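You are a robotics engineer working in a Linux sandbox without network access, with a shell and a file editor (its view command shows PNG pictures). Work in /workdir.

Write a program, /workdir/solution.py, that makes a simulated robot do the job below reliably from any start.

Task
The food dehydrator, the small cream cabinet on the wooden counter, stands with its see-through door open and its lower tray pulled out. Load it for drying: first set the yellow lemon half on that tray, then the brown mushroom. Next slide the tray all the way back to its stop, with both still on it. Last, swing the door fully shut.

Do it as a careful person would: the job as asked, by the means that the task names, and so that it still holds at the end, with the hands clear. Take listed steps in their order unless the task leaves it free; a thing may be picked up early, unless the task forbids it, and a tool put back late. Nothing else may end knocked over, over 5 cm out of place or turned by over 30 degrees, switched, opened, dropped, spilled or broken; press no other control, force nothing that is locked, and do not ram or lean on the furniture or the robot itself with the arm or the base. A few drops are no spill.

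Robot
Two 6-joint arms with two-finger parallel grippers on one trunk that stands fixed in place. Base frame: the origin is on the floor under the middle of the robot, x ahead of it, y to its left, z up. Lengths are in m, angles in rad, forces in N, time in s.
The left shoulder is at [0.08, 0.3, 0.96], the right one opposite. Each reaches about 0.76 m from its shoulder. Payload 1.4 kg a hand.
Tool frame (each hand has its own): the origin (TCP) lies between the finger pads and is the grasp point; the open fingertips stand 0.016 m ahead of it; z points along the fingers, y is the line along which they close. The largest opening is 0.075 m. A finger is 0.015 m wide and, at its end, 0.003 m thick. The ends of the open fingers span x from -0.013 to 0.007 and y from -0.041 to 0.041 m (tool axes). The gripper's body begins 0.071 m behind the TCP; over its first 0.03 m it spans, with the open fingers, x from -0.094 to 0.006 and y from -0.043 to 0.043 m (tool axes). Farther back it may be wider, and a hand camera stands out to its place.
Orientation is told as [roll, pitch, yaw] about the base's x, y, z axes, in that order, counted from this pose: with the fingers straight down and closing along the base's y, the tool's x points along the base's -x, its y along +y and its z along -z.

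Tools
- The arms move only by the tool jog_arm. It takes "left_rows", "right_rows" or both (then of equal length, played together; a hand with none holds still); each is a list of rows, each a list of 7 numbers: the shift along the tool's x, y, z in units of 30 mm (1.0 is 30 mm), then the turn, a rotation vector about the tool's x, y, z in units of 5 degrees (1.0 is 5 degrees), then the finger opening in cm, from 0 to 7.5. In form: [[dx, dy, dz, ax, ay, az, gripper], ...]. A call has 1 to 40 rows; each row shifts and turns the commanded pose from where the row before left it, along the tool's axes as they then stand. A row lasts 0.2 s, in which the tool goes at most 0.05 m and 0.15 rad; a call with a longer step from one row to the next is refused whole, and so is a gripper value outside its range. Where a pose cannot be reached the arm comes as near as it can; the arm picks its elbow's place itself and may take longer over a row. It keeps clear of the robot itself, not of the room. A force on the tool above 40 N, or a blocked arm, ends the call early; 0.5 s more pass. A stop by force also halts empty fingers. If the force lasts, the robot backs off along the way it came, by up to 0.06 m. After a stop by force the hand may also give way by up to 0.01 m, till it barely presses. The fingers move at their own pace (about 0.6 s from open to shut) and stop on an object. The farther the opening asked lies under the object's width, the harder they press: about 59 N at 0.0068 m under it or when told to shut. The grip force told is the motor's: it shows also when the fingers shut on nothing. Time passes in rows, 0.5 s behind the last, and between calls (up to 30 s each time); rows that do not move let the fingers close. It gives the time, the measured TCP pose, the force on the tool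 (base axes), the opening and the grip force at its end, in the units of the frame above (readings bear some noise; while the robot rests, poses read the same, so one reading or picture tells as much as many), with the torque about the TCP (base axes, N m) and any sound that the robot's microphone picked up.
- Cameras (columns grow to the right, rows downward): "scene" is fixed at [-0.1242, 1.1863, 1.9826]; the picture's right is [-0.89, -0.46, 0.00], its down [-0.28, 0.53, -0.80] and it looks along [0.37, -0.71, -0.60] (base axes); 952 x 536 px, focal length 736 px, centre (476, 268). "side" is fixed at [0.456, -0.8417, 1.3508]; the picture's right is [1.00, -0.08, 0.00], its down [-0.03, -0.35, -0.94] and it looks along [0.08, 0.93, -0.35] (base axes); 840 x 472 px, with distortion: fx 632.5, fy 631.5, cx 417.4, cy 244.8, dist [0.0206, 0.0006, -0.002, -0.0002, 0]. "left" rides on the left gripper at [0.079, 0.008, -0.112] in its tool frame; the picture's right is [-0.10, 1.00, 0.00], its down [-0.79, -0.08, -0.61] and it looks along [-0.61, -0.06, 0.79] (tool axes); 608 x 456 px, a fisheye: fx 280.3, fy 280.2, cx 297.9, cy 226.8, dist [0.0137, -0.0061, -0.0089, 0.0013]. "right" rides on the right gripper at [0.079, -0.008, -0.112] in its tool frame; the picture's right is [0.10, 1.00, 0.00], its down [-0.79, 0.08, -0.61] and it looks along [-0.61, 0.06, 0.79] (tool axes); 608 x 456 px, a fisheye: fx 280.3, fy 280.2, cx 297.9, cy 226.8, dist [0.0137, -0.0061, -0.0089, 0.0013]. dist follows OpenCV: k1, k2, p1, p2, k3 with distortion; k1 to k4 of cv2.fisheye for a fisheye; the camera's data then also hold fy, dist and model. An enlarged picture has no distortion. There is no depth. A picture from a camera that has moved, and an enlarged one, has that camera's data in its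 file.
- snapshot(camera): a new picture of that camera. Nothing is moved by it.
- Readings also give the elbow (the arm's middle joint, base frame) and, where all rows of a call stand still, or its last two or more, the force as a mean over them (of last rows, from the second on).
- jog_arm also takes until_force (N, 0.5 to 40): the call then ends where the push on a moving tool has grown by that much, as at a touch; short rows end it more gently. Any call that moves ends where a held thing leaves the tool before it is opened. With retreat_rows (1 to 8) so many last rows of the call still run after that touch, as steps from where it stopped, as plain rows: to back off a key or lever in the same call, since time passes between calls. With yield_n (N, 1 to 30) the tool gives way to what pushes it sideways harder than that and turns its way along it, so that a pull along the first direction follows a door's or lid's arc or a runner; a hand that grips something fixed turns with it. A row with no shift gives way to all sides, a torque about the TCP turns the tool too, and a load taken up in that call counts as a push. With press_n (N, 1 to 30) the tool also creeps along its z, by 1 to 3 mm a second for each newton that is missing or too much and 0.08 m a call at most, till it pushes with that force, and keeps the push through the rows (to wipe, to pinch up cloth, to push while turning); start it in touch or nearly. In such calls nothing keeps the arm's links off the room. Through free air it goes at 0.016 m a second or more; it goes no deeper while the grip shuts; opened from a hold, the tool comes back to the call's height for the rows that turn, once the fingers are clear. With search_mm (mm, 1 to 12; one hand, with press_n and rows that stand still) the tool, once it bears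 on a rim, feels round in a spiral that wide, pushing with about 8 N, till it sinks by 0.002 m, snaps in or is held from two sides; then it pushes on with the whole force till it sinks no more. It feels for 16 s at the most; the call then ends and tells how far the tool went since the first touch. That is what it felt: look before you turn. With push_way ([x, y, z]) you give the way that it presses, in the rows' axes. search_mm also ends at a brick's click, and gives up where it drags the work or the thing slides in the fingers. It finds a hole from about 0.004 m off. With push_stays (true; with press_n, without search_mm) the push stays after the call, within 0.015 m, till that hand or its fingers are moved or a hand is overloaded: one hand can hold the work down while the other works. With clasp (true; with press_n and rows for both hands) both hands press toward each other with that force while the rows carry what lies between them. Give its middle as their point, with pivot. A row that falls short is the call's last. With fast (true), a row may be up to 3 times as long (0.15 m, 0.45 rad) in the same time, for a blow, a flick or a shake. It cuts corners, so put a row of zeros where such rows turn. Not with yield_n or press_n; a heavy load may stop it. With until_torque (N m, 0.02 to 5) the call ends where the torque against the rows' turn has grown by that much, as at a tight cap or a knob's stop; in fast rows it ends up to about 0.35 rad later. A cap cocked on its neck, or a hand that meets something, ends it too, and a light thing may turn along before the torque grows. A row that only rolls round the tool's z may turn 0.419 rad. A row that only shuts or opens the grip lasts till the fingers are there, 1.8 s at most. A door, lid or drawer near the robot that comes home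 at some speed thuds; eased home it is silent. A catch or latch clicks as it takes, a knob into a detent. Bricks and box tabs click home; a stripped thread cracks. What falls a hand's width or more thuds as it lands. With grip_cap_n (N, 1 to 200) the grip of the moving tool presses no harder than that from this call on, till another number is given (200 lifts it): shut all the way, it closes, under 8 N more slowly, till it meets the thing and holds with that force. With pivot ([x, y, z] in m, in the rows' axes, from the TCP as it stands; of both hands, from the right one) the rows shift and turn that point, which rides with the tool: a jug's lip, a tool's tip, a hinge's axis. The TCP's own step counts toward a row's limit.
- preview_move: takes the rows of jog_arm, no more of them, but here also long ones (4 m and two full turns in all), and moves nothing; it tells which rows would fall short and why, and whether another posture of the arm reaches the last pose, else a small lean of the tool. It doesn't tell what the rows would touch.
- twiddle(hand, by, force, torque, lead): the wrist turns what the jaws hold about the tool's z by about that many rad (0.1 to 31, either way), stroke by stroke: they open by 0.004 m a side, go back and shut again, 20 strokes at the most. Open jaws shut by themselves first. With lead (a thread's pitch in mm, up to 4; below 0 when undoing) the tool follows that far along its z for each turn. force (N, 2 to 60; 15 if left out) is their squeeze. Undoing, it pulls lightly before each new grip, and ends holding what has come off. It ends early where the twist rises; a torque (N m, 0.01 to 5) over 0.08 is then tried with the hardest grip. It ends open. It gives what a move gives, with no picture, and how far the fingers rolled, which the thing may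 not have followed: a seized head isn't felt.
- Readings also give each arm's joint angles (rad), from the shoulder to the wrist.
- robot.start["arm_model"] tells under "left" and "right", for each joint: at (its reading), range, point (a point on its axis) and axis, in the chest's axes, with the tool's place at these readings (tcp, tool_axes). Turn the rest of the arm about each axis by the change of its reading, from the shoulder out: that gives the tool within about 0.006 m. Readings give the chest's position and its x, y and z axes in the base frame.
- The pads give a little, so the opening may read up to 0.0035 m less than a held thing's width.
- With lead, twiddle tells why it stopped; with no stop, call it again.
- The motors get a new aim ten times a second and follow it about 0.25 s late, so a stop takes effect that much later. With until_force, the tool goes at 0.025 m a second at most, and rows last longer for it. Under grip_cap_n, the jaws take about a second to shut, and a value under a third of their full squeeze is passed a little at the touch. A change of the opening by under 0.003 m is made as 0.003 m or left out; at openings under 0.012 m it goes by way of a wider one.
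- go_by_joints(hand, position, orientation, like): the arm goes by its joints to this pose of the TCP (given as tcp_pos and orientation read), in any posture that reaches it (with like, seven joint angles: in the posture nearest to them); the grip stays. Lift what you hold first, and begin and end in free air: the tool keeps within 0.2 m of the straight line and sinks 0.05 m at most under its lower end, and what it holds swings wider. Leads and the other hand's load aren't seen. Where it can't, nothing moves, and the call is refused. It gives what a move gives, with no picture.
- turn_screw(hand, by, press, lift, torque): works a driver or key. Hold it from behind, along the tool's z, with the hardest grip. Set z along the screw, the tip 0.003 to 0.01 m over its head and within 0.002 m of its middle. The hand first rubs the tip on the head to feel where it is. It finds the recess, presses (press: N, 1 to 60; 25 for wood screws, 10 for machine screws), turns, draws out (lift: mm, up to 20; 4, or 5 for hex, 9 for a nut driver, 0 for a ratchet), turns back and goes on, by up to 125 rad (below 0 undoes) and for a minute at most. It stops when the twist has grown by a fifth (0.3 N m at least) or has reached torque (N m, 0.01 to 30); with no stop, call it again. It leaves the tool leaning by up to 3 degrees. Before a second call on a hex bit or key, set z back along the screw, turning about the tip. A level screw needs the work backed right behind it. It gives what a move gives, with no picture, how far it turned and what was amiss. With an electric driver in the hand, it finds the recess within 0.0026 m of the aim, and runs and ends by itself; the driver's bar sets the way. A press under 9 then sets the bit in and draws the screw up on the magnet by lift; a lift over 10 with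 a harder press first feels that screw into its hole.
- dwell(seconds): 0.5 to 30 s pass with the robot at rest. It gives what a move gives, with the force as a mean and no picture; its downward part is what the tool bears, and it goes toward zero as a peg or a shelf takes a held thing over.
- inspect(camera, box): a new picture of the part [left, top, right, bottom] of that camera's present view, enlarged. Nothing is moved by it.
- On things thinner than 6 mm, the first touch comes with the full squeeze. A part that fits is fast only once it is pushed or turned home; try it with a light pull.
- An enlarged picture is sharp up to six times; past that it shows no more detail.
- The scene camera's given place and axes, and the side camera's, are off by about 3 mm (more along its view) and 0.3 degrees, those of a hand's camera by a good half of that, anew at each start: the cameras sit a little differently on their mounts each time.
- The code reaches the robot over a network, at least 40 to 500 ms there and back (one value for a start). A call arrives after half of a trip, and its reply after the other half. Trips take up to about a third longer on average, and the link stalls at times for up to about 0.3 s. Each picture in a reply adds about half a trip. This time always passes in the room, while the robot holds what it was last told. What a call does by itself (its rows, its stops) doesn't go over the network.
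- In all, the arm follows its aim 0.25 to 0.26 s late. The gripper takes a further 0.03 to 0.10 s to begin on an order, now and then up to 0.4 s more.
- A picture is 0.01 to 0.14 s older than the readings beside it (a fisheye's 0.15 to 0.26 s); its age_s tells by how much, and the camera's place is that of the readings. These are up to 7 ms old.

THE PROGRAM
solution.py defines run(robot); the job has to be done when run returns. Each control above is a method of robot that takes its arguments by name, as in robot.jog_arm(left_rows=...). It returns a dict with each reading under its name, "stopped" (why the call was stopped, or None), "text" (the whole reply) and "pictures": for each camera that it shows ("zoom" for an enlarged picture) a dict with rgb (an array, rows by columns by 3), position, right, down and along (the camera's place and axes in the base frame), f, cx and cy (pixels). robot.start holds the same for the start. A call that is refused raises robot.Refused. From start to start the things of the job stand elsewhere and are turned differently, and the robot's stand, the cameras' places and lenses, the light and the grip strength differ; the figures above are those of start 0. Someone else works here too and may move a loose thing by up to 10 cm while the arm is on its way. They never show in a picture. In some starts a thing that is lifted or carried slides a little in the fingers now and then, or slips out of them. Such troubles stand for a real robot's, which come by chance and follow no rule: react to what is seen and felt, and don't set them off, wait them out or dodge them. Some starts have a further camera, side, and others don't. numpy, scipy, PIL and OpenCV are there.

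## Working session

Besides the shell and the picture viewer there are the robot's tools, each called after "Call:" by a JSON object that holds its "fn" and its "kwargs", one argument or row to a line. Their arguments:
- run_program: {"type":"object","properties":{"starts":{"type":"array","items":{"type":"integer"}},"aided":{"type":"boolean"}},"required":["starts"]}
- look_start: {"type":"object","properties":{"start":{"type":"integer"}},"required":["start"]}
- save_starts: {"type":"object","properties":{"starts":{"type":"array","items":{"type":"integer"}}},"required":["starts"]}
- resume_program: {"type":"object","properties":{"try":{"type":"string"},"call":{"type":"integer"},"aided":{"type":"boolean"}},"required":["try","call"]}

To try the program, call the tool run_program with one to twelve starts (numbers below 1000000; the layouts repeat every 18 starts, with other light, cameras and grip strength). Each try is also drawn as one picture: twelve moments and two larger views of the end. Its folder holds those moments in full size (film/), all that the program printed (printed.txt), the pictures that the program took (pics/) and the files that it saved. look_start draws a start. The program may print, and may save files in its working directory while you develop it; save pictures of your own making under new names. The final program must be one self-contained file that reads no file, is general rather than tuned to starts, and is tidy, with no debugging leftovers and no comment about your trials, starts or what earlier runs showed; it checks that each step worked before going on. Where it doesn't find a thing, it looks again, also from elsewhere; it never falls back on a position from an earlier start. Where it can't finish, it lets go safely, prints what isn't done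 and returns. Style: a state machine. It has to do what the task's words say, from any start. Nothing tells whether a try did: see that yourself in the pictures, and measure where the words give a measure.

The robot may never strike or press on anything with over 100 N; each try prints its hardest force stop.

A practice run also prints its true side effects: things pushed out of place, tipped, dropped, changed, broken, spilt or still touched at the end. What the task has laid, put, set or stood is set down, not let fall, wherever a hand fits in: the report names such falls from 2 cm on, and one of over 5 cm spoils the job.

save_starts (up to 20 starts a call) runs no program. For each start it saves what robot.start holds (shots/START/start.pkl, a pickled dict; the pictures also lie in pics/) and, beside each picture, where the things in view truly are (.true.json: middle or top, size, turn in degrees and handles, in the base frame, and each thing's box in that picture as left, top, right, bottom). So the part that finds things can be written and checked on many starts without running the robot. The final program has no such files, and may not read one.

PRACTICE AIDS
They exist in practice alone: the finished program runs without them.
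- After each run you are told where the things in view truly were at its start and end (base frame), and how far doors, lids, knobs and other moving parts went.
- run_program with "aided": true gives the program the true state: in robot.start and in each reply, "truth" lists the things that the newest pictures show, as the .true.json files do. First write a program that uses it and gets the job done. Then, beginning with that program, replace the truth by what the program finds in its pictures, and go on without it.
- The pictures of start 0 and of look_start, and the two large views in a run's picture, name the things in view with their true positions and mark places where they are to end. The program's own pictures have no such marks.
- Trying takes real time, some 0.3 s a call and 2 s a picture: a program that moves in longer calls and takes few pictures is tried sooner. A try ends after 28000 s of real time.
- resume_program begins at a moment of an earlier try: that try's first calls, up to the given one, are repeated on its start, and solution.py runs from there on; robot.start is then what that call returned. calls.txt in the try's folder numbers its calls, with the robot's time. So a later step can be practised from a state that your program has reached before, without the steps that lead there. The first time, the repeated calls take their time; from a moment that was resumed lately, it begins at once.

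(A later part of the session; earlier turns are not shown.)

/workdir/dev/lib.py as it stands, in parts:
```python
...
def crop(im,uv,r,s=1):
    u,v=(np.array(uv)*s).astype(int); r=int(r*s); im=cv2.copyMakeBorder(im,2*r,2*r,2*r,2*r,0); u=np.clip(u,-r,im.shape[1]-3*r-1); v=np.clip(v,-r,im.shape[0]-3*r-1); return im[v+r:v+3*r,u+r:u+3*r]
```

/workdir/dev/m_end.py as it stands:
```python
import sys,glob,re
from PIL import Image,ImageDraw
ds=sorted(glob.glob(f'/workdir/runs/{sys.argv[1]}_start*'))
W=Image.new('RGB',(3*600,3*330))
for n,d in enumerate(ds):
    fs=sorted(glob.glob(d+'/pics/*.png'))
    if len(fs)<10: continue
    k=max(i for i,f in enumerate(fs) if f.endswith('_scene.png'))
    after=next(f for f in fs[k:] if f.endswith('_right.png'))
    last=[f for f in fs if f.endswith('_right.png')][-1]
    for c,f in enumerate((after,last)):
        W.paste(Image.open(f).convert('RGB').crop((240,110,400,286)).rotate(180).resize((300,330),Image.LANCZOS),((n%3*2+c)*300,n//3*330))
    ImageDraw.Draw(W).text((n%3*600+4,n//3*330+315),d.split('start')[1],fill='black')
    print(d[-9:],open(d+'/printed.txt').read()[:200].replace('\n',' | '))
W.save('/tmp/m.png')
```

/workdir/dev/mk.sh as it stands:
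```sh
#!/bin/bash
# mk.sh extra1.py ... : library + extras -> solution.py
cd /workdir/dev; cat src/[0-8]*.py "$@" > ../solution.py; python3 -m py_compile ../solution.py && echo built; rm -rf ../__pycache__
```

```bash
cd /workdir; for b in 044 045 049 050 051 063 067 070; do echo -n "$b: "; for d in runs/${b}_start*; do echo -n "${d##*start}:$(grep -c 'left the tool\|slipped out' $d/printed.txt) "; done; echo; done
python3 - <<'EOF'
import glob
from PIL import Image,ImageDraw
fs=sorted(glob.glob('/workdir/runs/070_start5051/pics/*_right.png'))
print(len(fs))
W=Image.new('RGB',(8*230,4*200))
for n,f in enumerate(fs[1:33]):
    im=Image.open(f).convert('RGB').rotate(180).crop((110,110,500,440)).resize((230,200)); W.paste(im,(n%8*230,n//8*200)); ImageDraw.Draw(W).text((n%8*230+3,n//8*200+3),f.split('/')[-1][:3],fill='red')
W.save('/tmp/m.png')
EOF
```

```text
044: 161:1 162:0 163:1 164:0 165:0 166:0 167:0 168:1 169:0 
045: 170:0 171:0 172:0 173:0 174:0 175:2 176:0 177:0 178:2 
049: 179:2 180:0 181:0 182:1 183:0 184:0 185:0 186:0 187:1 
050: 5012:0 5013:0 5014:1 5015:0 5016:0 5017:0 5018:1 5019:0 5020:0 
051: 5021:0 5022:0 5023:0 5024:0 5025:0 5026:0 5027:1 5028:0 5029:0 
063: 5021:0 5026:0 5029:0 5030:0 5031:1 5032:0 5033:0 5034:1 5035:0 
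067: 5031:0 5036:0 5037:0 5038:0 5039:0 5040:0 5041:1 5042:0 5043:0 
070: 5044:1 5045:0 5046:1 5047:0 5048:0 5049:1 5050:1 5051:0 5052:3 
30
```

View /tmp/m.png

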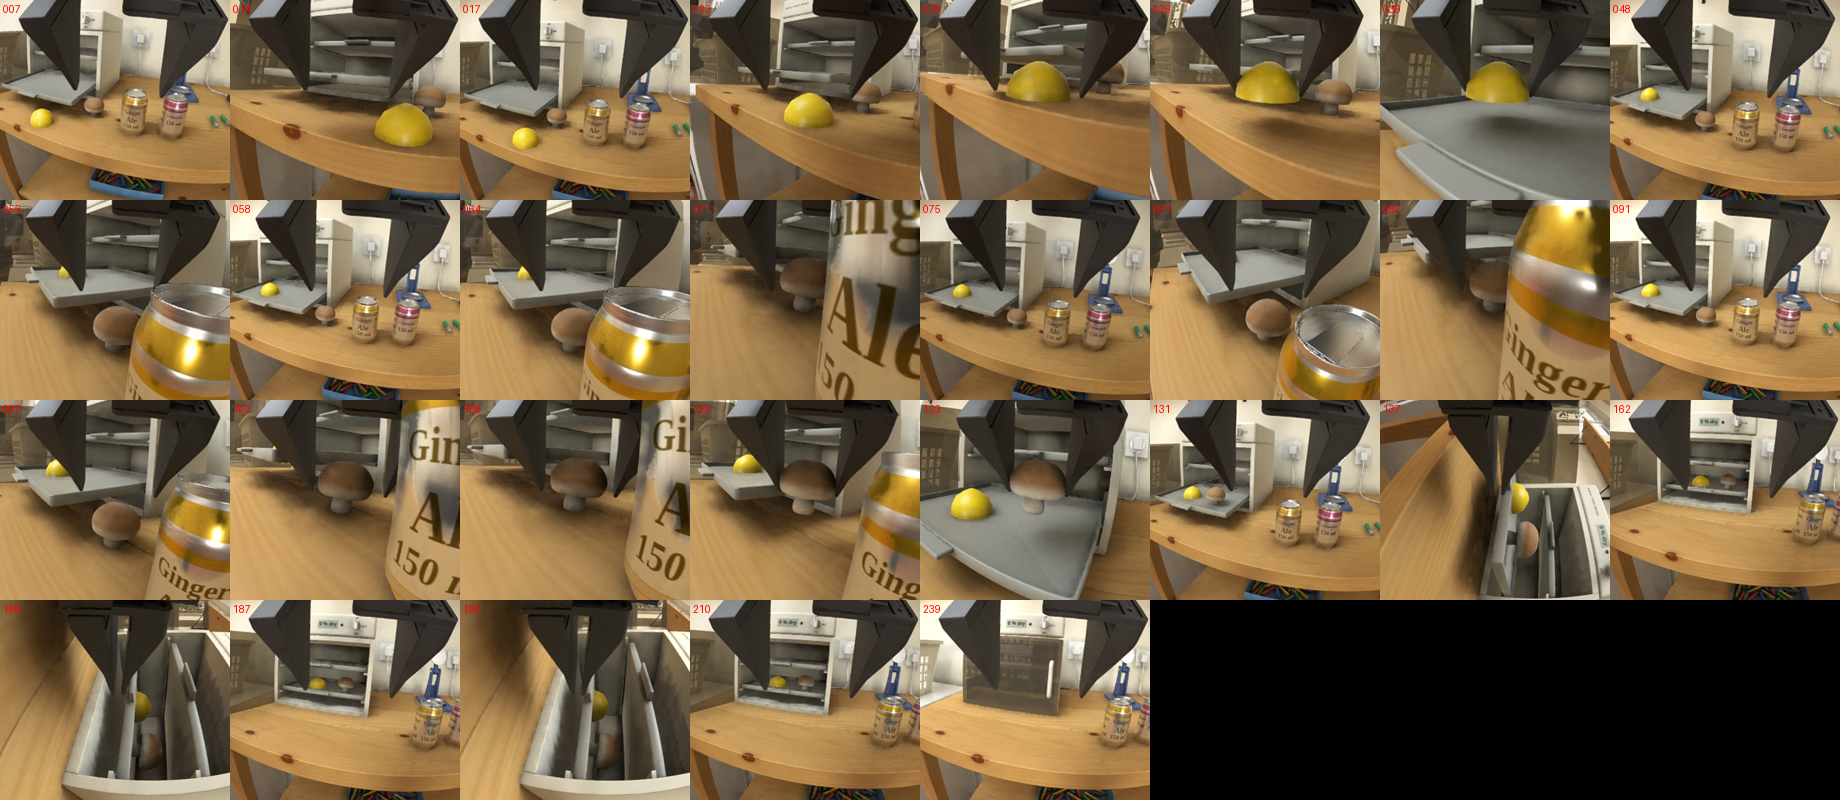

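```bash
cd /workdir; python3 - <<'EOF'
import glob
from PIL import Image,ImageDraw
W=Image.new('RGB',(11*170,5*150)); n=0
for s,a,b in ((5052,1,27),(5044,1,21)):
    fs=sorted(glob.glob(f'/workdir/runs/070_start{s}/pics/*_right.png'))
    for f in fs[a:b]:
        im=Image.open(f).convert('RGB').rotate(180).crop((150,150,460,424)).resize((170,150)); W.paste(im,(n%11*170,n//11*150)); ImageDraw.Draw(W).text((n%11*170+3,n//11*150+3),f'{s} '+f.split('/')[-1][:3],fill='red'); n+=1
    n=(n+10)//11*11
W.save('/tmp/m.png')
EOF
```

```text
(no output)
```

View /tmp/m.png

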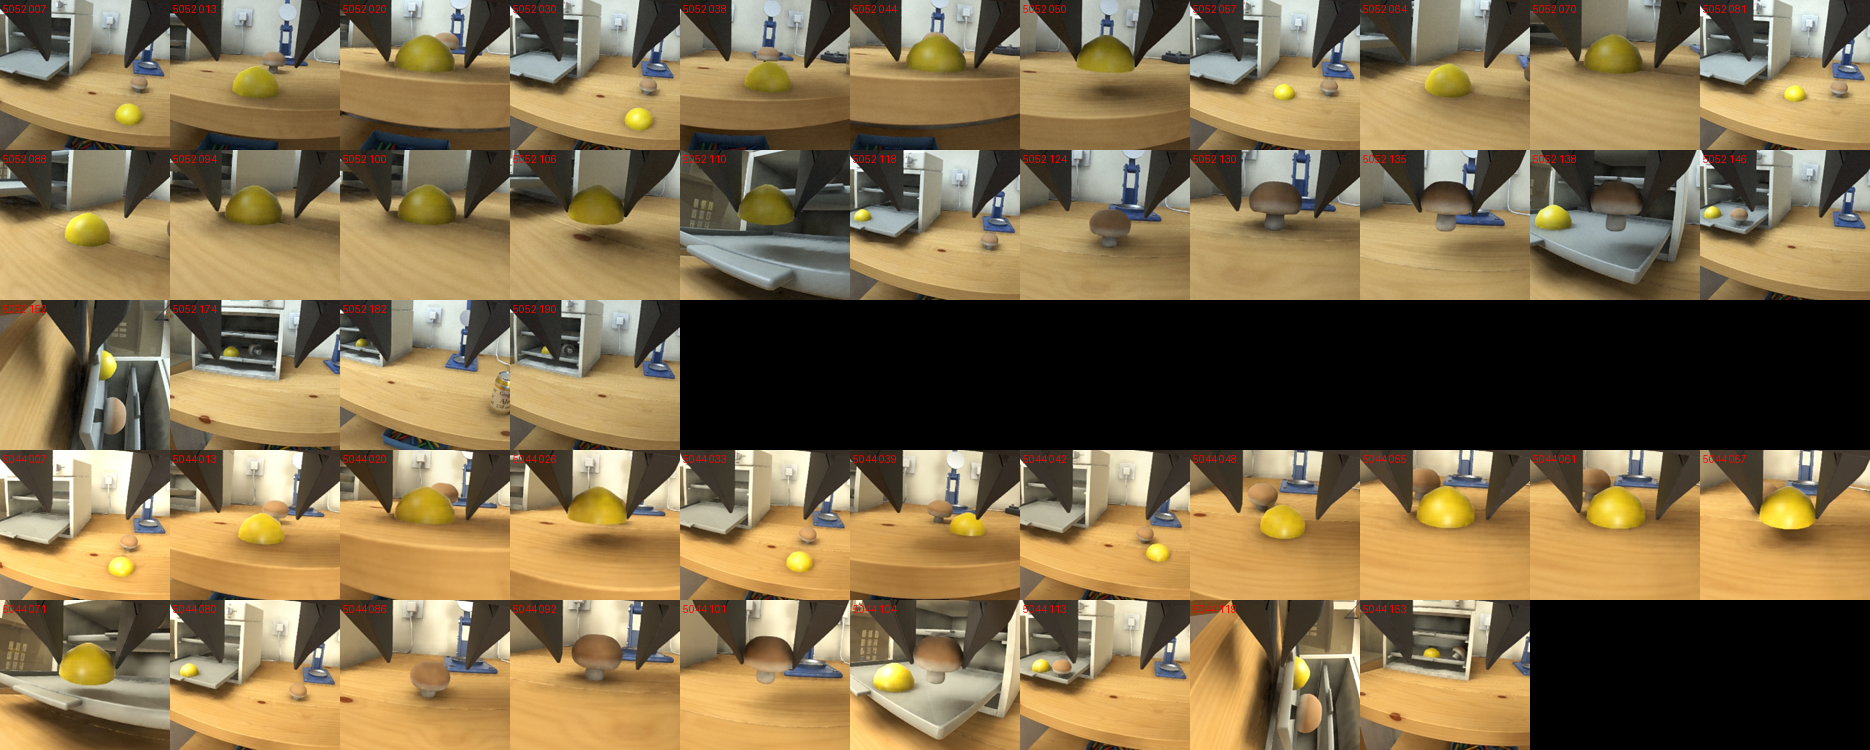

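```bash
cd /workdir/dev; python3 smoke.py 014_start1 2>&1 | tail -3; ./mk.sh; awk 'length>120' ../solution.py | wc -l; diff solution_v7_clean.py ../solution.py; cp ../solution.py solution_v8_clean.py; rm -rf src_v8; cp -r src src_v8
```

```text
  File "<string>", line 1593, in close_in
  File "<string>", line 1498, in spot
TypeError: <lambda>() got an unexpected keyword argument 'held'
built
0
877,878c877,878
< def spot_food(view, cabinet, food):
<     """Where a hand picture shows the food; None if it isn't near where it is expected."""
---
> def spot_food(view, cabinet, food, held):
>     """Where a hand picture shows the food; None if it isn't near where it is expected (nearer, if it is held)."""
884c884
<     best = np.argmax(score - 4 * np.linalg.norm(middles - food.middle, axis=1))
---
>     best = np.argmax(score - (25 if held else 4) * np.linalg.norm(middles - food.middle, axis=1))
1498c1498
<         return spot_food(view, self.cabinet, food)
---
>         return spot_food(view, self.cabinet, food, held=self.load is not None)
```

Call:
{"fn": "run_program", "kwargs": {
  "starts": [5053,5054,5055,5056,5057,5058,5059,5060,5061]
}}

```text
start 5053: the program ran to its end; ended at 231 s after 102 calls; force stops 0; side effects: none; picture: runs/074_start5053/film.png
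truly, at the start (base frame, m): lemon half middle [0.608, -0.196, 0.915], turned 4.0 degrees; lower dehydrator tray mesh top [0.64, 0.08, 0.943], turned -90.0 degrees; mushroom middle [0.621, -0.325, 0.922], turned 159.0 degrees; lower dehydrator tray middle [0.637, 0.08, 0.943], slid to 0.16 (shut 0.0, open 0.17); dehydrator door middle [0.526, 0.261, 1.0], turned to 108.0 degrees (shut 0.0, open 110.0); empty ginger ale can middle [0.55, -0.401, 0.944], turned -90.0 degrees; empty lemonade can middle [0.56, -0.486, 0.944], turned -90.0 degrees; tumble dryer start button middle [0.451, 0.465, 0.76], slid to -0.0 (shut 0.0, open 0.002); tumble dryer power button middle [0.451, 0.57, 0.76], slid to -0.0 (shut 0.0, open 0.002); rechargeable battery middle [0.63, -0.616, 0.907], turned -90.0 degrees; rechargeable battery middle [0.642, -0.656, 0.907], turned -81.0 degrees
truly, at the end (base frame, m): dehydrator door middle [0.664, 0.075, 1.0], turned to 0.0 degrees (shut 0.0, open 110.0); dehydrator dial middle [0.659, -0.01, 1.13], turned to 0.0 degrees (shut 0.0, open 180.0); tumble dryer start button middle [0.451, 0.465, 0.76], slid to -0.0 (shut 0.0, open 0.002); empty ginger ale can middle [0.55, -0.401, 0.944], turned -90.0 degrees; tumble dryer power button middle [0.451, 0.57, 0.76], slid to -0.0 (shut 0.0, open 0.002); food dehydrator middle [0.8, 0.08, 1.03], turned -90.0 degrees
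truly, parts that move: lower dehydrator tray slides from 0 (shut) to 170 (open) mm: 160 at the start, -0 to 160 on the way, 0 at the end; dehydrator door turns from 0 (shut) to 110 (open) degrees: 108 at the start, 0 to 108 on the way, 0 at the end; tumble dryer start button slides from 0 (shut) to 2 (open) mm: -0 at the start, -0 to -0 on the way, -0 at the end; tumble dryer power button slides from 0 (shut) to 2 (open) mm: -0 at the start, -0 to -0 on the way, -0 at the end; dehydrator dial turns from 0 (shut) to 180 (open) degrees: 0 at the start, 0 to 0 on the way, 0 at the end; upper dehydrator tray slides from 0 (shut) to 170 (open) mm: 0 at the start, 0 to 0 on the way, 0 at the end; left charger contact slides from 0 (shut) to 7 (open) mm: -0 at the start, -0 to -0 on the way, -0 at the end; charger switch turns from -7 (shut) to 7 (open) degrees: -7 at the start, -7 to -7 on the way, -7 at the end

start 5054: the program ran to its end; ended at 260 s after 111 calls; force stops 0; side effects: none; picture: runs/074_start5054/film.png
truly, at the start (base frame, m): lemon half middle [0.534, -0.305, 0.915], turned -155.0 degrees; lower dehydrator tray mesh top [0.69, 0.03, 0.943], turned -90.0 degrees; mushroom middle [0.653, -0.359, 0.922], turned -173.0 degrees; lower dehydrator tray middle [0.687, 0.03, 0.943], slid to 0.16 (shut 0.0, open 0.17); dehydrator door middle [0.576, 0.211, 1.0], turned to 108.0 degrees (shut 0.0, open 110.0); tumble dryer start button middle [0.501, 0.415, 0.76], slid to -0.0 (shut 0.0, open 0.002); empty ginger ale can middle [0.6, -0.486, 0.944], turned -90.0 degrees; empty lemonade can middle [0.61, -0.571, 0.944], turned -90.0 degrees; tumble dryer power button middle [0.501, 0.52, 0.76], slid to -0.0 (shut 0.0, open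 0.002); rechargeable battery middle [0.68, -0.701, 0.907], turned -90.0 degrees; rechargeable battery middle [0.692, -0.741, 0.907], turned -81.0 degrees; tumble dryer program dial middle [0.493, 0.675, 0.776], turned to 0.0 degrees (shut 0.0, open 315.0); rechargeable battery middle [0.68, -0.781, 0.907], turned -72.0 degrees
truly, at the end (base frame, m): lower dehydrator tray middle [0.847, 0.03, 0.943], slid to 0.0 (shut 0.0, open 0.17); dehydrator door middle [0.715, 0.025, 1.0], turned to 0.0 degrees (shut 0.0, open 110.0); dehydrator dial middle [0.709, -0.06, 1.13], turned to 0.0 degrees (shut 0.0, open 180.0); tumble dryer start button middle [0.501, 0.415, 0.76], slid to -0.0 (shut 0.0, open 0.002); upper dehydrator tray middle [0.847, 0.03, 1.018], slid to 0.0 (shut 0.0, open 0.17); tumble dryer power button middle [0.501, 0.52, 0.76], slid to -0.0 (shut 0.0, open 0.002); food dehydrator middle [0.85, 0.03, 1.03], turned -90.0 degrees; empty ginger ale can middle [0.6, -0.486, 0.944], turned -90.0 degrees
truly, parts that move: lower dehydrator tray slides from 0 (shut) to 170 (open) mm: 160 at the start, -0 to 160 on the way, 0 at the end; dehydrator door turns from 0 (shut) to 110 (open) degrees: 108 at the start, 0 to 108 on the way, 0 at the end; tumble dryer start button slides from 0 (shut) to 2 (open) mm: -0 at the start, -0 to -0 on the way, -0 at the end; tumble dryer power button slides from 0 (shut) to 2 (open) mm: -0 at the start, -0 to -0 on the way, -0 at the end; tumble dryer program dial turns from 0 (shut) to 315 (open) degrees: 0 at the start, 0 to 0 on the way, 0 at the end; dehydrator dial turns from 0 (shut) to 180 (open) degrees: 0 at the start, 0 to 0 on the way, 0 at the end; charger switch turns from -7 (shut) to 7 (open) degrees: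 -7 at the start, -7 to -7 on the way, -7 at the end; upper dehydrator tray slides from 0 (shut) to 170 (open) mm: 0 at the start, 0 to 0 on the way, 0 at the end

start 5055: the program ran to its end; ended at 251 s after 105 calls; force stops 0; side effects: none; picture: runs/074_start5055/film.png
truly, at the start (base frame, m): lemon half middle [0.683, -0.169, 0.915], turned -145.0 degrees; lower dehydrator tray mesh top [0.69, 0.03, 0.943], turned -90.0 degrees; mushroom middle [0.649, -0.305, 0.922], turned -5.0 degrees; lower dehydrator tray middle [0.687, 0.03, 0.943], slid to 0.16 (shut 0.0, open 0.17); dehydrator door middle [0.576, 0.211, 1.0], turned to 108.0 degrees (shut 0.0, open 110.0); empty ginger ale can middle [0.6, -0.387, 0.944], turned -90.0 degrees; tumble dryer start button middle [0.501, 0.415, 0.76], slid to -0.0 (shut 0.0, open 0.002); empty lemonade can middle [0.61, -0.472, 0.944], turned -90.0 degrees; tumble dryer power button middle [0.501, 0.52, 0.76], slid to -0.0 (shut 0.0, open 0.002); rechargeable battery middle [0.68, -0.602, 0.907], turned -90.0 degrees; tumble dryer program dial middle [0.493, 0.675, 0.776], turned to 0.0 degrees (shut 0.0, open 315.0)
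truly, at the end (base frame, m): lower dehydrator tray middle [0.847, 0.03, 0.943], slid to 0.0 (shut 0.0, open 0.17); dehydrator door middle [0.715, 0.025, 1.0], turned to 0.0 degrees (shut 0.0, open 110.0); dehydrator dial middle [0.709, -0.06, 1.13], turned to 0.0 degrees (shut 0.0, open 180.0); empty ginger ale can middle [0.6, -0.387, 0.944], turned -90.0 degrees; tumble dryer start button middle [0.501, 0.415, 0.76], slid to -0.0 (shut 0.0, open 0.002); upper dehydrator tray middle [0.847, 0.03, 1.018], slid to 0.0 (shut 0.0, open 0.17); tumble dryer power button middle [0.501, 0.52, 0.76], slid to -0.0 (shut 0.0, open 0.002); empty lemonade can middle [0.61, -0.472, 0.944], turned -90.0 degrees; food dehydrator middle [0.85, 0.03, 1.03], turned -90.0 degrees
truly, parts that move: lower dehydrator tray slides from 0 (shut) to 170 (open) mm: 160 at the start, -0 to 160 on the way, 0 at the end; dehydrator door turns from 0 (shut) to 110 (open) degrees: 108 at the start, 0 to 108 on the way, 0 at the end; tumble dryer start button slides from 0 (shut) to 2 (open) mm: -0 at the start, -0 to -0 on the way, -0 at the end; tumble dryer power button slides from 0 (shut) to 2 (open) mm: -0 at the start, -0 to -0 on the way, -0 at the end; tumble dryer program dial turns from 0 (shut) to 315 (open) degrees: 0 at the start, 0 to 0 on the way, 0 at the end; dehydrator dial turns from 0 (shut) to 180 (open) degrees: 0 at the start, 0 to 0 on the way, 0 at the end; upper dehydrator tray slides from 0 (shut) to 170 (open) mm: 0 at the start, 0 to 0 on the way, 0 at the end; clothes peg jaw turns from 0 (shut) to 14 (open) degrees: -0 at the start, -0 to -0 on the way, -0 at the end

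start 5056: the program ran to its end; ended at 276 s after 120 calls; force stops 0; side effects: none; picture: runs/074_start5056/film.png
truly, at the start (base frame, m): lemon half middle [0.594, -0.238, 0.915], turned -14.0 degrees; lower dehydrator tray mesh top [0.74, -0.02, 0.943], turned -90.0 degrees; mushroom middle [0.624, -0.394, 0.922], turned -92.0 degrees; lower dehydrator tray middle [0.737, -0.02, 0.943], slid to 0.16 (shut 0.0, open 0.17); dehydrator door middle [0.626, 0.161, 1.0], turned to 108.0 degrees (shut 0.0, open 110.0); tumble dryer start button middle [0.551, 0.365, 0.76], slid to -0.0 (shut 0.0, open 0.002); tumble dryer power button middle [0.551, 0.47, 0.76], slid to -0.0 (shut 0.0, open 0.002); empty ginger ale can middle [0.65, -0.522, 0.944], turned -90.0 degrees; tumble dryer program dial middle [0.543, 0.625, 0.776], turned to 0.0 degrees (shut 0.0, open 315.0); empty lemonade can middle [0.66, -0.607, 0.944], turned -90.0 degrees
truly, at the end (base frame, m): lower dehydrator tray middle [0.897, -0.02, 0.943], slid to 0.0 (shut 0.0, open 0.17); dehydrator door middle [0.765, -0.025, 1.0], turned to 0.0 degrees (shut 0.0, open 110.0); dehydrator dial middle [0.759, -0.11, 1.13], turned to 0.0 degrees (shut 0.0, open 180.0); tumble dryer start button middle [0.551, 0.365, 0.76], slid to -0.0 (shut 0.0, open 0.002); empty ginger ale can middle [0.65, -0.522, 0.944], turned -90.0 degrees; upper dehydrator tray middle [0.897, -0.02, 1.018], slid to 0.0 (shut 0.0, open 0.17); food dehydrator middle [0.9, -0.02, 1.03], turned -90.0 degrees; tumble dryer power button middle [0.551, 0.47, 0.76], slid to -0.0 (shut 0.0, open 0.002)
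truly, parts that move: lower dehydrator tray slides from 0 (shut) to 170 (open) mm: 160 at the start, -0 to 160 on the way, 0 at the end; dehydrator door turns from 0 (shut) to 110 (open) degrees: 108 at the start, 0 to 108 on the way, 0 at the end; tumble dryer start button slides from 0 (shut) to 2 (open) mm: -0 at the start, -0 to -0 on the way, -0 at the end; tumble dryer power button slides from 0 (shut) to 2 (open) mm: -0 at the start, -0 to -0 on the way, -0 at the end; tumble dryer program dial turns from 0 (shut) to 315 (open) degrees: 0 at the start, 0 to 0 on the way, 0 at the end; dehydrator dial turns from 0 (shut) to 180 (open) degrees: 0 at the start, 0 to 0 on the way, 0 at the end; upper dehydrator tray slides from 0 (shut) to 170 (open) mm: 0 at the start, 0 to 0 on the way, 0 at the end; charger switch turns from -7 (shut) to 7 (open) degrees: -7 at the start, -7 to -7 on the way, -7 at the end

start 5057: the program ran to its end; ended at 312 s after 149 calls; force stops 0; side effects: none; picture: runs/074_start5057/film.png
truly, at the start (base frame, m): lemon half middle [0.64, -0.279, 0.915], turned -176.0 degrees; lower dehydrator tray mesh top [0.69, -0.02, 0.943], turned -90.0 degrees; mushroom middle [0.681, -0.519, 0.922], turned -163.0 degrees; lower dehydrator tray middle [0.687, -0.02, 0.943], slid to 0.16 (shut 0.0, open 0.17); dehydrator door middle [0.576, 0.161, 1.0], turned to 108.0 degrees (shut 0.0, open 110.0); tumble dryer start button middle [0.501, 0.365, 0.76], slid to -0.0 (shut 0.0, open 0.002); tumble dryer power button middle [0.501, 0.47, 0.76], slid to -0.0 (shut 0.0, open 0.002); empty ginger ale can middle [0.6, -0.553, 0.944], turned -90.0 degrees; tumble dryer program dial middle [0.493, 0.625, 0.776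], turned to 0.0 degrees (shut 0.0, open 315.0); empty lemonade can middle [0.61, -0.638, 0.944], turned -90.0 degrees; dehydrator dial middle [0.709, -0.11, 1.13], turned to 0.0 degrees (shut 0.0, open 180.0)
truly, at the end (base frame, m): lower dehydrator tray middle [0.847, -0.02, 0.943], slid to 0.0 (shut 0.0, open 0.17); dehydrator door middle [0.715, -0.025, 1.0], turned to 0.0 degrees (shut 0.0, open 110.0); dehydrator dial middle [0.709, -0.11, 1.13], turned to 0.0 degrees (shut 0.0, open 180.0); tumble dryer start button middle [0.501, 0.365, 0.76], slid to -0.0 (shut 0.0, open 0.002); upper dehydrator tray middle [0.847, -0.02, 1.018], slid to 0.0 (shut 0.0, open 0.17); food dehydrator middle [0.85, -0.02, 1.03], turned -90.0 degrees; tumble dryer power button middle [0.501, 0.47, 0.76], slid to -0.0 (shut 0.0, open 0.002)
truly, parts that move: lower dehydrator tray slides from 0 (shut) to 170 (open) mm: 160 at the start, -0 to 160 on the way, 0 at the end; dehydrator door turns from 0 (shut) to 110 (open) degrees: 108 at the start, 0 to 108 on the way, 0 at the end; tumble dryer start button slides from 0 (shut) to 2 (open) mm: -0 at the start, -0 to -0 on the way, -0 at the end; tumble dryer power button slides from 0 (shut) to 2 (open) mm: -0 at the start, -0 to -0 on the way, -0 at the end; tumble dryer program dial turns from 0 (shut) to 315 (open) degrees: 0 at the start, 0 to 0 on the way, 0 at the end; dehydrator dial turns from 0 (shut) to 180 (open) degrees: 0 at the start, 0 to 0 on the way, 0 at the end; upper dehydrator tray slides from 0 (shut) to 170 (open) mm: 0 at the start, 0 to 0 on the way, 0 at the end; clothes peg jaw turns from 0 (shut) to 14 (open) degrees: -0 at the start, -0 to -0 on the way, -0 at the end
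the right arm: stopped in row 9 (right hand): the held thing left the tool; the commanded pose is now the measured one

start 5058: the program ran to its end; ended at 262 s after 115 calls; force stops 0; side effects: none; picture: runs/074_start5058/film.png
truly, at the start (base frame, m): lemon half middle [0.588, -0.134, 0.915], turned -30.0 degrees; lower dehydrator tray mesh top [0.69, 0.03, 0.943], turned -90.0 degrees; mushroom middle [0.684, -0.282, 0.922], turned -33.0 degrees; lower dehydrator tray middle [0.687, 0.03, 0.943], slid to 0.16 (shut 0.0, open 0.17); dehydrator door middle [0.576, 0.211, 1.0], turned to 108.0 degrees (shut 0.0, open 110.0); empty ginger ale can middle [0.6, -0.396, 0.944], turned -90.0 degrees; tumble dryer start button middle [0.501, 0.415, 0.76], slid to -0.0 (shut 0.0, open 0.002); empty lemonade can middle [0.61, -0.481, 0.944], turned -90.0 degrees; tumble dryer power button middle [0.501, 0.52, 0.76], slid to -0.0 (shut 0.0, open 0.002); rechargeable battery middle [0.68, -0.611, 0.907], turned -90.0 degrees; tumble dryer program dial middle [0.493, 0.675, 0.776], turned to 0.0 degrees (shut 0.0, open 315.0)
truly, at the end (base frame, m): dehydrator door middle [0.715, 0.025, 1.0], turned to 0.0 degrees (shut 0.0, open 110.0); dehydrator dial middle [0.709, -0.06, 1.13], turned to 0.0 degrees (shut 0.0, open 180.0); empty ginger ale can middle [0.6, -0.396, 0.944], turned -90.0 degrees; tumble dryer start button middle [0.501, 0.415, 0.76], slid to -0.0 (shut 0.0, open 0.002); tumble dryer power button middle [0.501, 0.52, 0.76], slid to -0.0 (shut 0.0, open 0.002); food dehydrator middle [0.85, 0.03, 1.03], turned -90.0 degrees; empty lemonade can middle [0.61, -0.481, 0.944], turned -90.0 degrees
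truly, parts that move: lower dehydrator tray slides from 0 (shut) to 170 (open) mm: 160 at the start, -0 to 160 on the way, 0 at the end; dehydrator door turns from 0 (shut) to 110 (open) degrees: 108 at the start, 0 to 108 on the way, 0 at the end; tumble dryer start button slides from 0 (shut) to 2 (open) mm: -0 at the start, -0 to -0 on the way, -0 at the end; tumble dryer power button slides from 0 (shut) to 2 (open) mm: -0 at the start, -0 to -0 on the way, -0 at the end; tumble dryer program dial turns from 0 (shut) to 315 (open) degrees: 0 at the start, 0 to 0 on the way, 0 at the end; dehydrator dial turns from 0 (shut) to 180 (open) degrees: 0 at the start, 0 to 0 on the way, 0 at the end; upper dehydrator tray slides from 0 (shut) to 170 (open) mm: 0 at the start, 0 to 0 on the way, 0 at the end; clothes peg jaw turns from 0 (shut) to 14 (open) degrees: -0 at the start, -0 to -0 on the way, -0 at the end

start 5059: the program ran to its end; ended at 275 s after 125 calls; force stops 0; side effects: none; picture: runs/074_start5059/film.png
truly, at the start (base frame, m): lemon half middle [0.698, -0.176, 0.915], turned 33.0 degrees; lower dehydrator tray mesh top [0.74, -0.02, 0.943], turned -90.0 degrees; mushroom middle [0.59, -0.198, 0.922], turned 121.0 degrees; lower dehydrator tray middle [0.737, -0.02, 0.943], slid to 0.16 (shut 0.0, open 0.17); dehydrator door middle [0.626, 0.161, 1.0], turned to 108.0 degrees (shut 0.0, open 110.0); tumble dryer start button middle [0.551, 0.365, 0.76], slid to -0.0 (shut 0.0, open 0.002); tumble dryer power button middle [0.551, 0.47, 0.76], slid to -0.0 (shut 0.0, open 0.002); empty ginger ale can middle [0.65, -0.343, 0.944], turned -90.0 degrees; empty lemonade can middle [0.66, -0.428, 0.944], turned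 -90.0 degrees; tumble dryer program dial middle [0.543, 0.625, 0.776], turned to 0.0 degrees (shut 0.0, open 315.0); rechargeable battery middle [0.73, -0.558, 0.907], turned -90.0 degrees
truly, at the end (base frame, m): lemon half middle [0.836, 0.009, 0.959], turned 6.0 degrees; lower dehydrator tray middle [0.897, -0.02, 0.943], slid to 0.0 (shut 0.0, open 0.17); dehydrator door middle [0.765, -0.025, 1.0], turned to 0.0 degrees (shut 0.0, open 110.0); empty ginger ale can middle [0.65, -0.343, 0.944], turned -90.0 degrees; dehydrator dial middle [0.759, -0.11, 1.13], turned to 0.0 degrees (shut 0.0, open 180.0); empty lemonade can middle [0.66, -0.428, 0.944], turned -90.0 degrees; tumble dryer start button middle [0.551, 0.365, 0.76], slid to -0.0 (shut 0.0, open 0.002); upper dehydrator tray middle [0.897, -0.02, 1.018], slid to 0.0 (shut 0.0, open 0.17); tumble dryer power button middle [0.551, 0.47, 0.76], slid to -0.0 (shut 0.0, open 0.002); food dehydrator middle [0.9, -0.02, 1.03], turned -90.0 degrees
truly, parts that move: lower dehydrator tray slides from 0 (shut) to 170 (open) mm: 160 at the start, -0 to 160 on the way, 0 at the end; dehydrator door turns from 0 (shut) to 110 (open) degrees: 108 at the start, 0 to 108 on the way, 0 at the end; tumble dryer start button slides from 0 (shut) to 2 (open) mm: -0 at the start, -0 to -0 on the way, -0 at the end; tumble dryer power button slides from 0 (shut) to 2 (open) mm: -0 at the start, -0 to -0 on the way, -0 at the end; tumble dryer program dial turns from 0 (shut) to 315 (open) degrees: 0 at the start, 0 to 0 on the way, 0 at the end; dehydrator dial turns from 0 (shut) to 180 (open) degrees: 0 at the start, 0 to 0 on the way, 0 at the end; upper dehydrator tray slides from 0 (shut) to 170 (open) mm: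 0 at the start, 0 to 0 on the way, 0 at the end; can crusher lever turns from 0 (shut) to 104 (open) degrees: -0 at the start, -0 to -0 on the way, -0 at the end
the right arm: stopped in row 3 (right hand): the held thing left the tool; the commanded pose is now the measured one

start 5060: the program ran to its end; ended at 348 s after 161 calls; force stops 0; side effects: none; picture: runs/074_start5060/film.png
truly, at the start (base frame, m): lemon half middle [0.646, -0.318, 0.915], turned 23.0 degrees; lower dehydrator tray mesh top [0.69, 0.03, 0.943], turned -90.0 degrees; mushroom middle [0.523, -0.403, 0.922], turned 171.0 degrees; lower dehydrator tray middle [0.687, 0.03, 0.943], slid to 0.16 (shut 0.0, open 0.17); dehydrator door middle [0.576, 0.211, 1.0], turned to 108.0 degrees (shut 0.0, open 110.0); tumble dryer start button middle [0.501, 0.415, 0.76], slid to -0.0 (shut 0.0, open 0.002); empty ginger ale can middle [0.6, -0.475, 0.944], turned -90.0 degrees; tumble dryer power button middle [0.501, 0.52, 0.76], slid to -0.0 (shut 0.0, open 0.002); empty lemonade can middle [0.61, -0.56, 0.944], turned -90.0 degrees; tumble dryer program dial middle [0.493, 0.675, 0.776], turned to 0.0 degrees (shut 0.0, open 315.0)
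truly, at the end (base frame, m): lower dehydrator tray middle [0.847, 0.03, 0.943], slid to 0.0 (shut 0.0, open 0.17); dehydrator door middle [0.714, 0.025, 1.0], turned to 0.0 degrees (shut 0.0, open 110.0); dehydrator dial middle [0.709, -0.06, 1.13], turned to 0.0 degrees (shut 0.0, open 180.0); tumble dryer start button middle [0.501, 0.415, 0.76], slid to -0.0 (shut 0.0, open 0.002); tumble dryer power button middle [0.501, 0.52, 0.76], slid to -0.0 (shut 0.0, open 0.002); empty ginger ale can middle [0.6, -0.475, 0.944], turned -90.0 degrees; upper dehydrator tray middle [0.847, 0.03, 1.018], slid to 0.0 (shut 0.0, open 0.17); food dehydrator middle [0.85, 0.03, 1.03], turned -90.0 degrees
truly, parts that move: lower dehydrator tray slides from 0 (shut) to 170 (open) mm: 160 at the start, -0 to 165.7 on the way, 0 at the end; dehydrator door turns from 0 (shut) to 110 (open) degrees: 108 at the start, 0 to 108 on the way, 0 at the end; tumble dryer start button slides from 0 (shut) to 2 (open) mm: -0 at the start, -0 to -0 on the way, -0 at the end; tumble dryer power button slides from 0 (shut) to 2 (open) mm: -0 at the start, -0 to -0 on the way, -0 at the end; tumble dryer program dial turns from 0 (shut) to 315 (open) degrees: 0 at the start, 0 to 0 on the way, 0 at the end; dehydrator dial turns from 0 (shut) to 180 (open) degrees: 0 at the start, 0 to 0 on the way, 0 at the end; charger switch turns from -7 (shut) to 7 (open) degrees: -7 at the start, -7 to -7 on the way, -7 at the end; left charger contact slides from 0 (shut) to 7 (open) mm: -0 at the start, -0 to -0 on the way, -0 at the end

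start 5061: the program ran to its end; ended at 295 s after 131 calls; force stops 0; side effects: none; picture: runs/074_start5061/film.png
truly, at the start (base frame, m): lemon half middle [0.551, -0.16, 0.915], turned -25.0 degrees; lower dehydrator tray mesh top [0.69, -0.02, 0.943], turned -90.0 degrees; mushroom middle [0.526, -0.287, 0.922], turned 159.0 degrees; lower dehydrator tray middle [0.687, -0.02, 0.943], slid to 0.16 (shut 0.0, open 0.17); dehydrator door middle [0.576, 0.161, 1.0], turned to 108.0 degrees (shut 0.0, open 110.0); tumble dryer start button middle [0.501, 0.365, 0.76], slid to -0.0 (shut 0.0, open 0.002); empty ginger ale can middle [0.6, -0.347, 0.944], turned -90.0 degrees; tumble dryer power button middle [0.501, 0.47, 0.76], slid to -0.0 (shut 0.0, open 0.002); empty lemonade can middle [0.61, -0.432, 0.944], turned -90.0 degrees; tumble dryer program dial middle [0.493, 0.625, 0.776], turned to 0.0 degrees (shut 0.0, open 315.0); rechargeable battery middle [0.68, -0.562, 0.907], turned -90.0 degrees; rechargeable battery middle [0.692, -0.602, 0.907], turned -81.0 degrees; dehydrator dial middle [0.709, -0.11, 1.13], turned to 0.0 degrees (shut 0.0, open 180.0); rechargeable battery middle [0.68, -0.642, 0.907], turned -72.0 degrees
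truly, at the end (base frame, m): lower dehydrator tray middle [0.847, -0.02, 0.943], slid to 0.0 (shut 0.0, open 0.17); dehydrator door middle [0.715, -0.025, 1.0], turned to 0.0 degrees (shut 0.0, open 110.0); empty ginger ale can middle [0.6, -0.347, 0.944], turned -90.0 degrees; dehydrator dial middle [0.709, -0.11, 1.13], turned to 0.0 degrees (shut 0.0, open 180.0); empty lemonade can middle [0.61, -0.432, 0.944], turned -90.0 degrees; tumble dryer start button middle [0.501, 0.365, 0.76], slid to -0.0 (shut 0.0, open 0.002); upper dehydrator tray middle [0.847, -0.02, 1.018], slid to 0.0 (shut 0.0, open 0.17); tumble dryer power button middle [0.501, 0.47, 0.76], slid to -0.0 (shut 0.0, open 0.002); food dehydrator middle [0.85, -0.02, 1.03], turned -90.0 degrees
truly, parts that move: lower dehydrator tray slides from 0 (shut) to 170 (open) mm: 160 at the start, -0 to 160 on the way, 0 at the end; dehydrator door turns from 0 (shut) to 110 (open) degrees: 108 at the start, -0 to 108 on the way, 0 at the end; tumble dryer start button slides from 0 (shut) to 2 (open) mm: -0 at the start, -0 to -0 on the way, -0 at the end; tumble dryer power button slides from 0 (shut) to 2 (open) mm: -0 at the start, -0 to -0 on the way, -0 at the end; tumble dryer program dial turns from 0 (shut) to 315 (open) degrees: 0 at the start, 0 to 0 on the way, 0 at the end; dehydrator dial turns from 0 (shut) to 180 (open) degrees: 0 at the start, 0 to 0 on the way, 0 at the end; upper dehydrator tray slides from 0 (shut) to 170 (open) mm: 0 at the start, 0 to 0 on the way, 0 at the end; clothes peg jaw turns from 0 (shut) to 14 (open) degrees: -0 at the start, -0 to -0 on the way, -0 at the end
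```

```bash
cd /workdir/dev && cmp ../solution.py solution_v8_clean.py && echo same; python3 m_end.py 074; ls /workdir | head -30; wc -l ../solution.py
```

```text
same
start5053 
start5054 
start5055 
start5056 
start5057 the right arm: stopped in row 9 (right hand): the held thing left the tool; the commanded pose is now the measured one | 
start5058 
start5059 the right arm: stopped in row 3 (right hand): the held thing left the tool; the commanded pose is now the measured one | 
start5060 
start5061 
dev
pics
runs
shots
solution.py
start0
1740 ../solution.py
```

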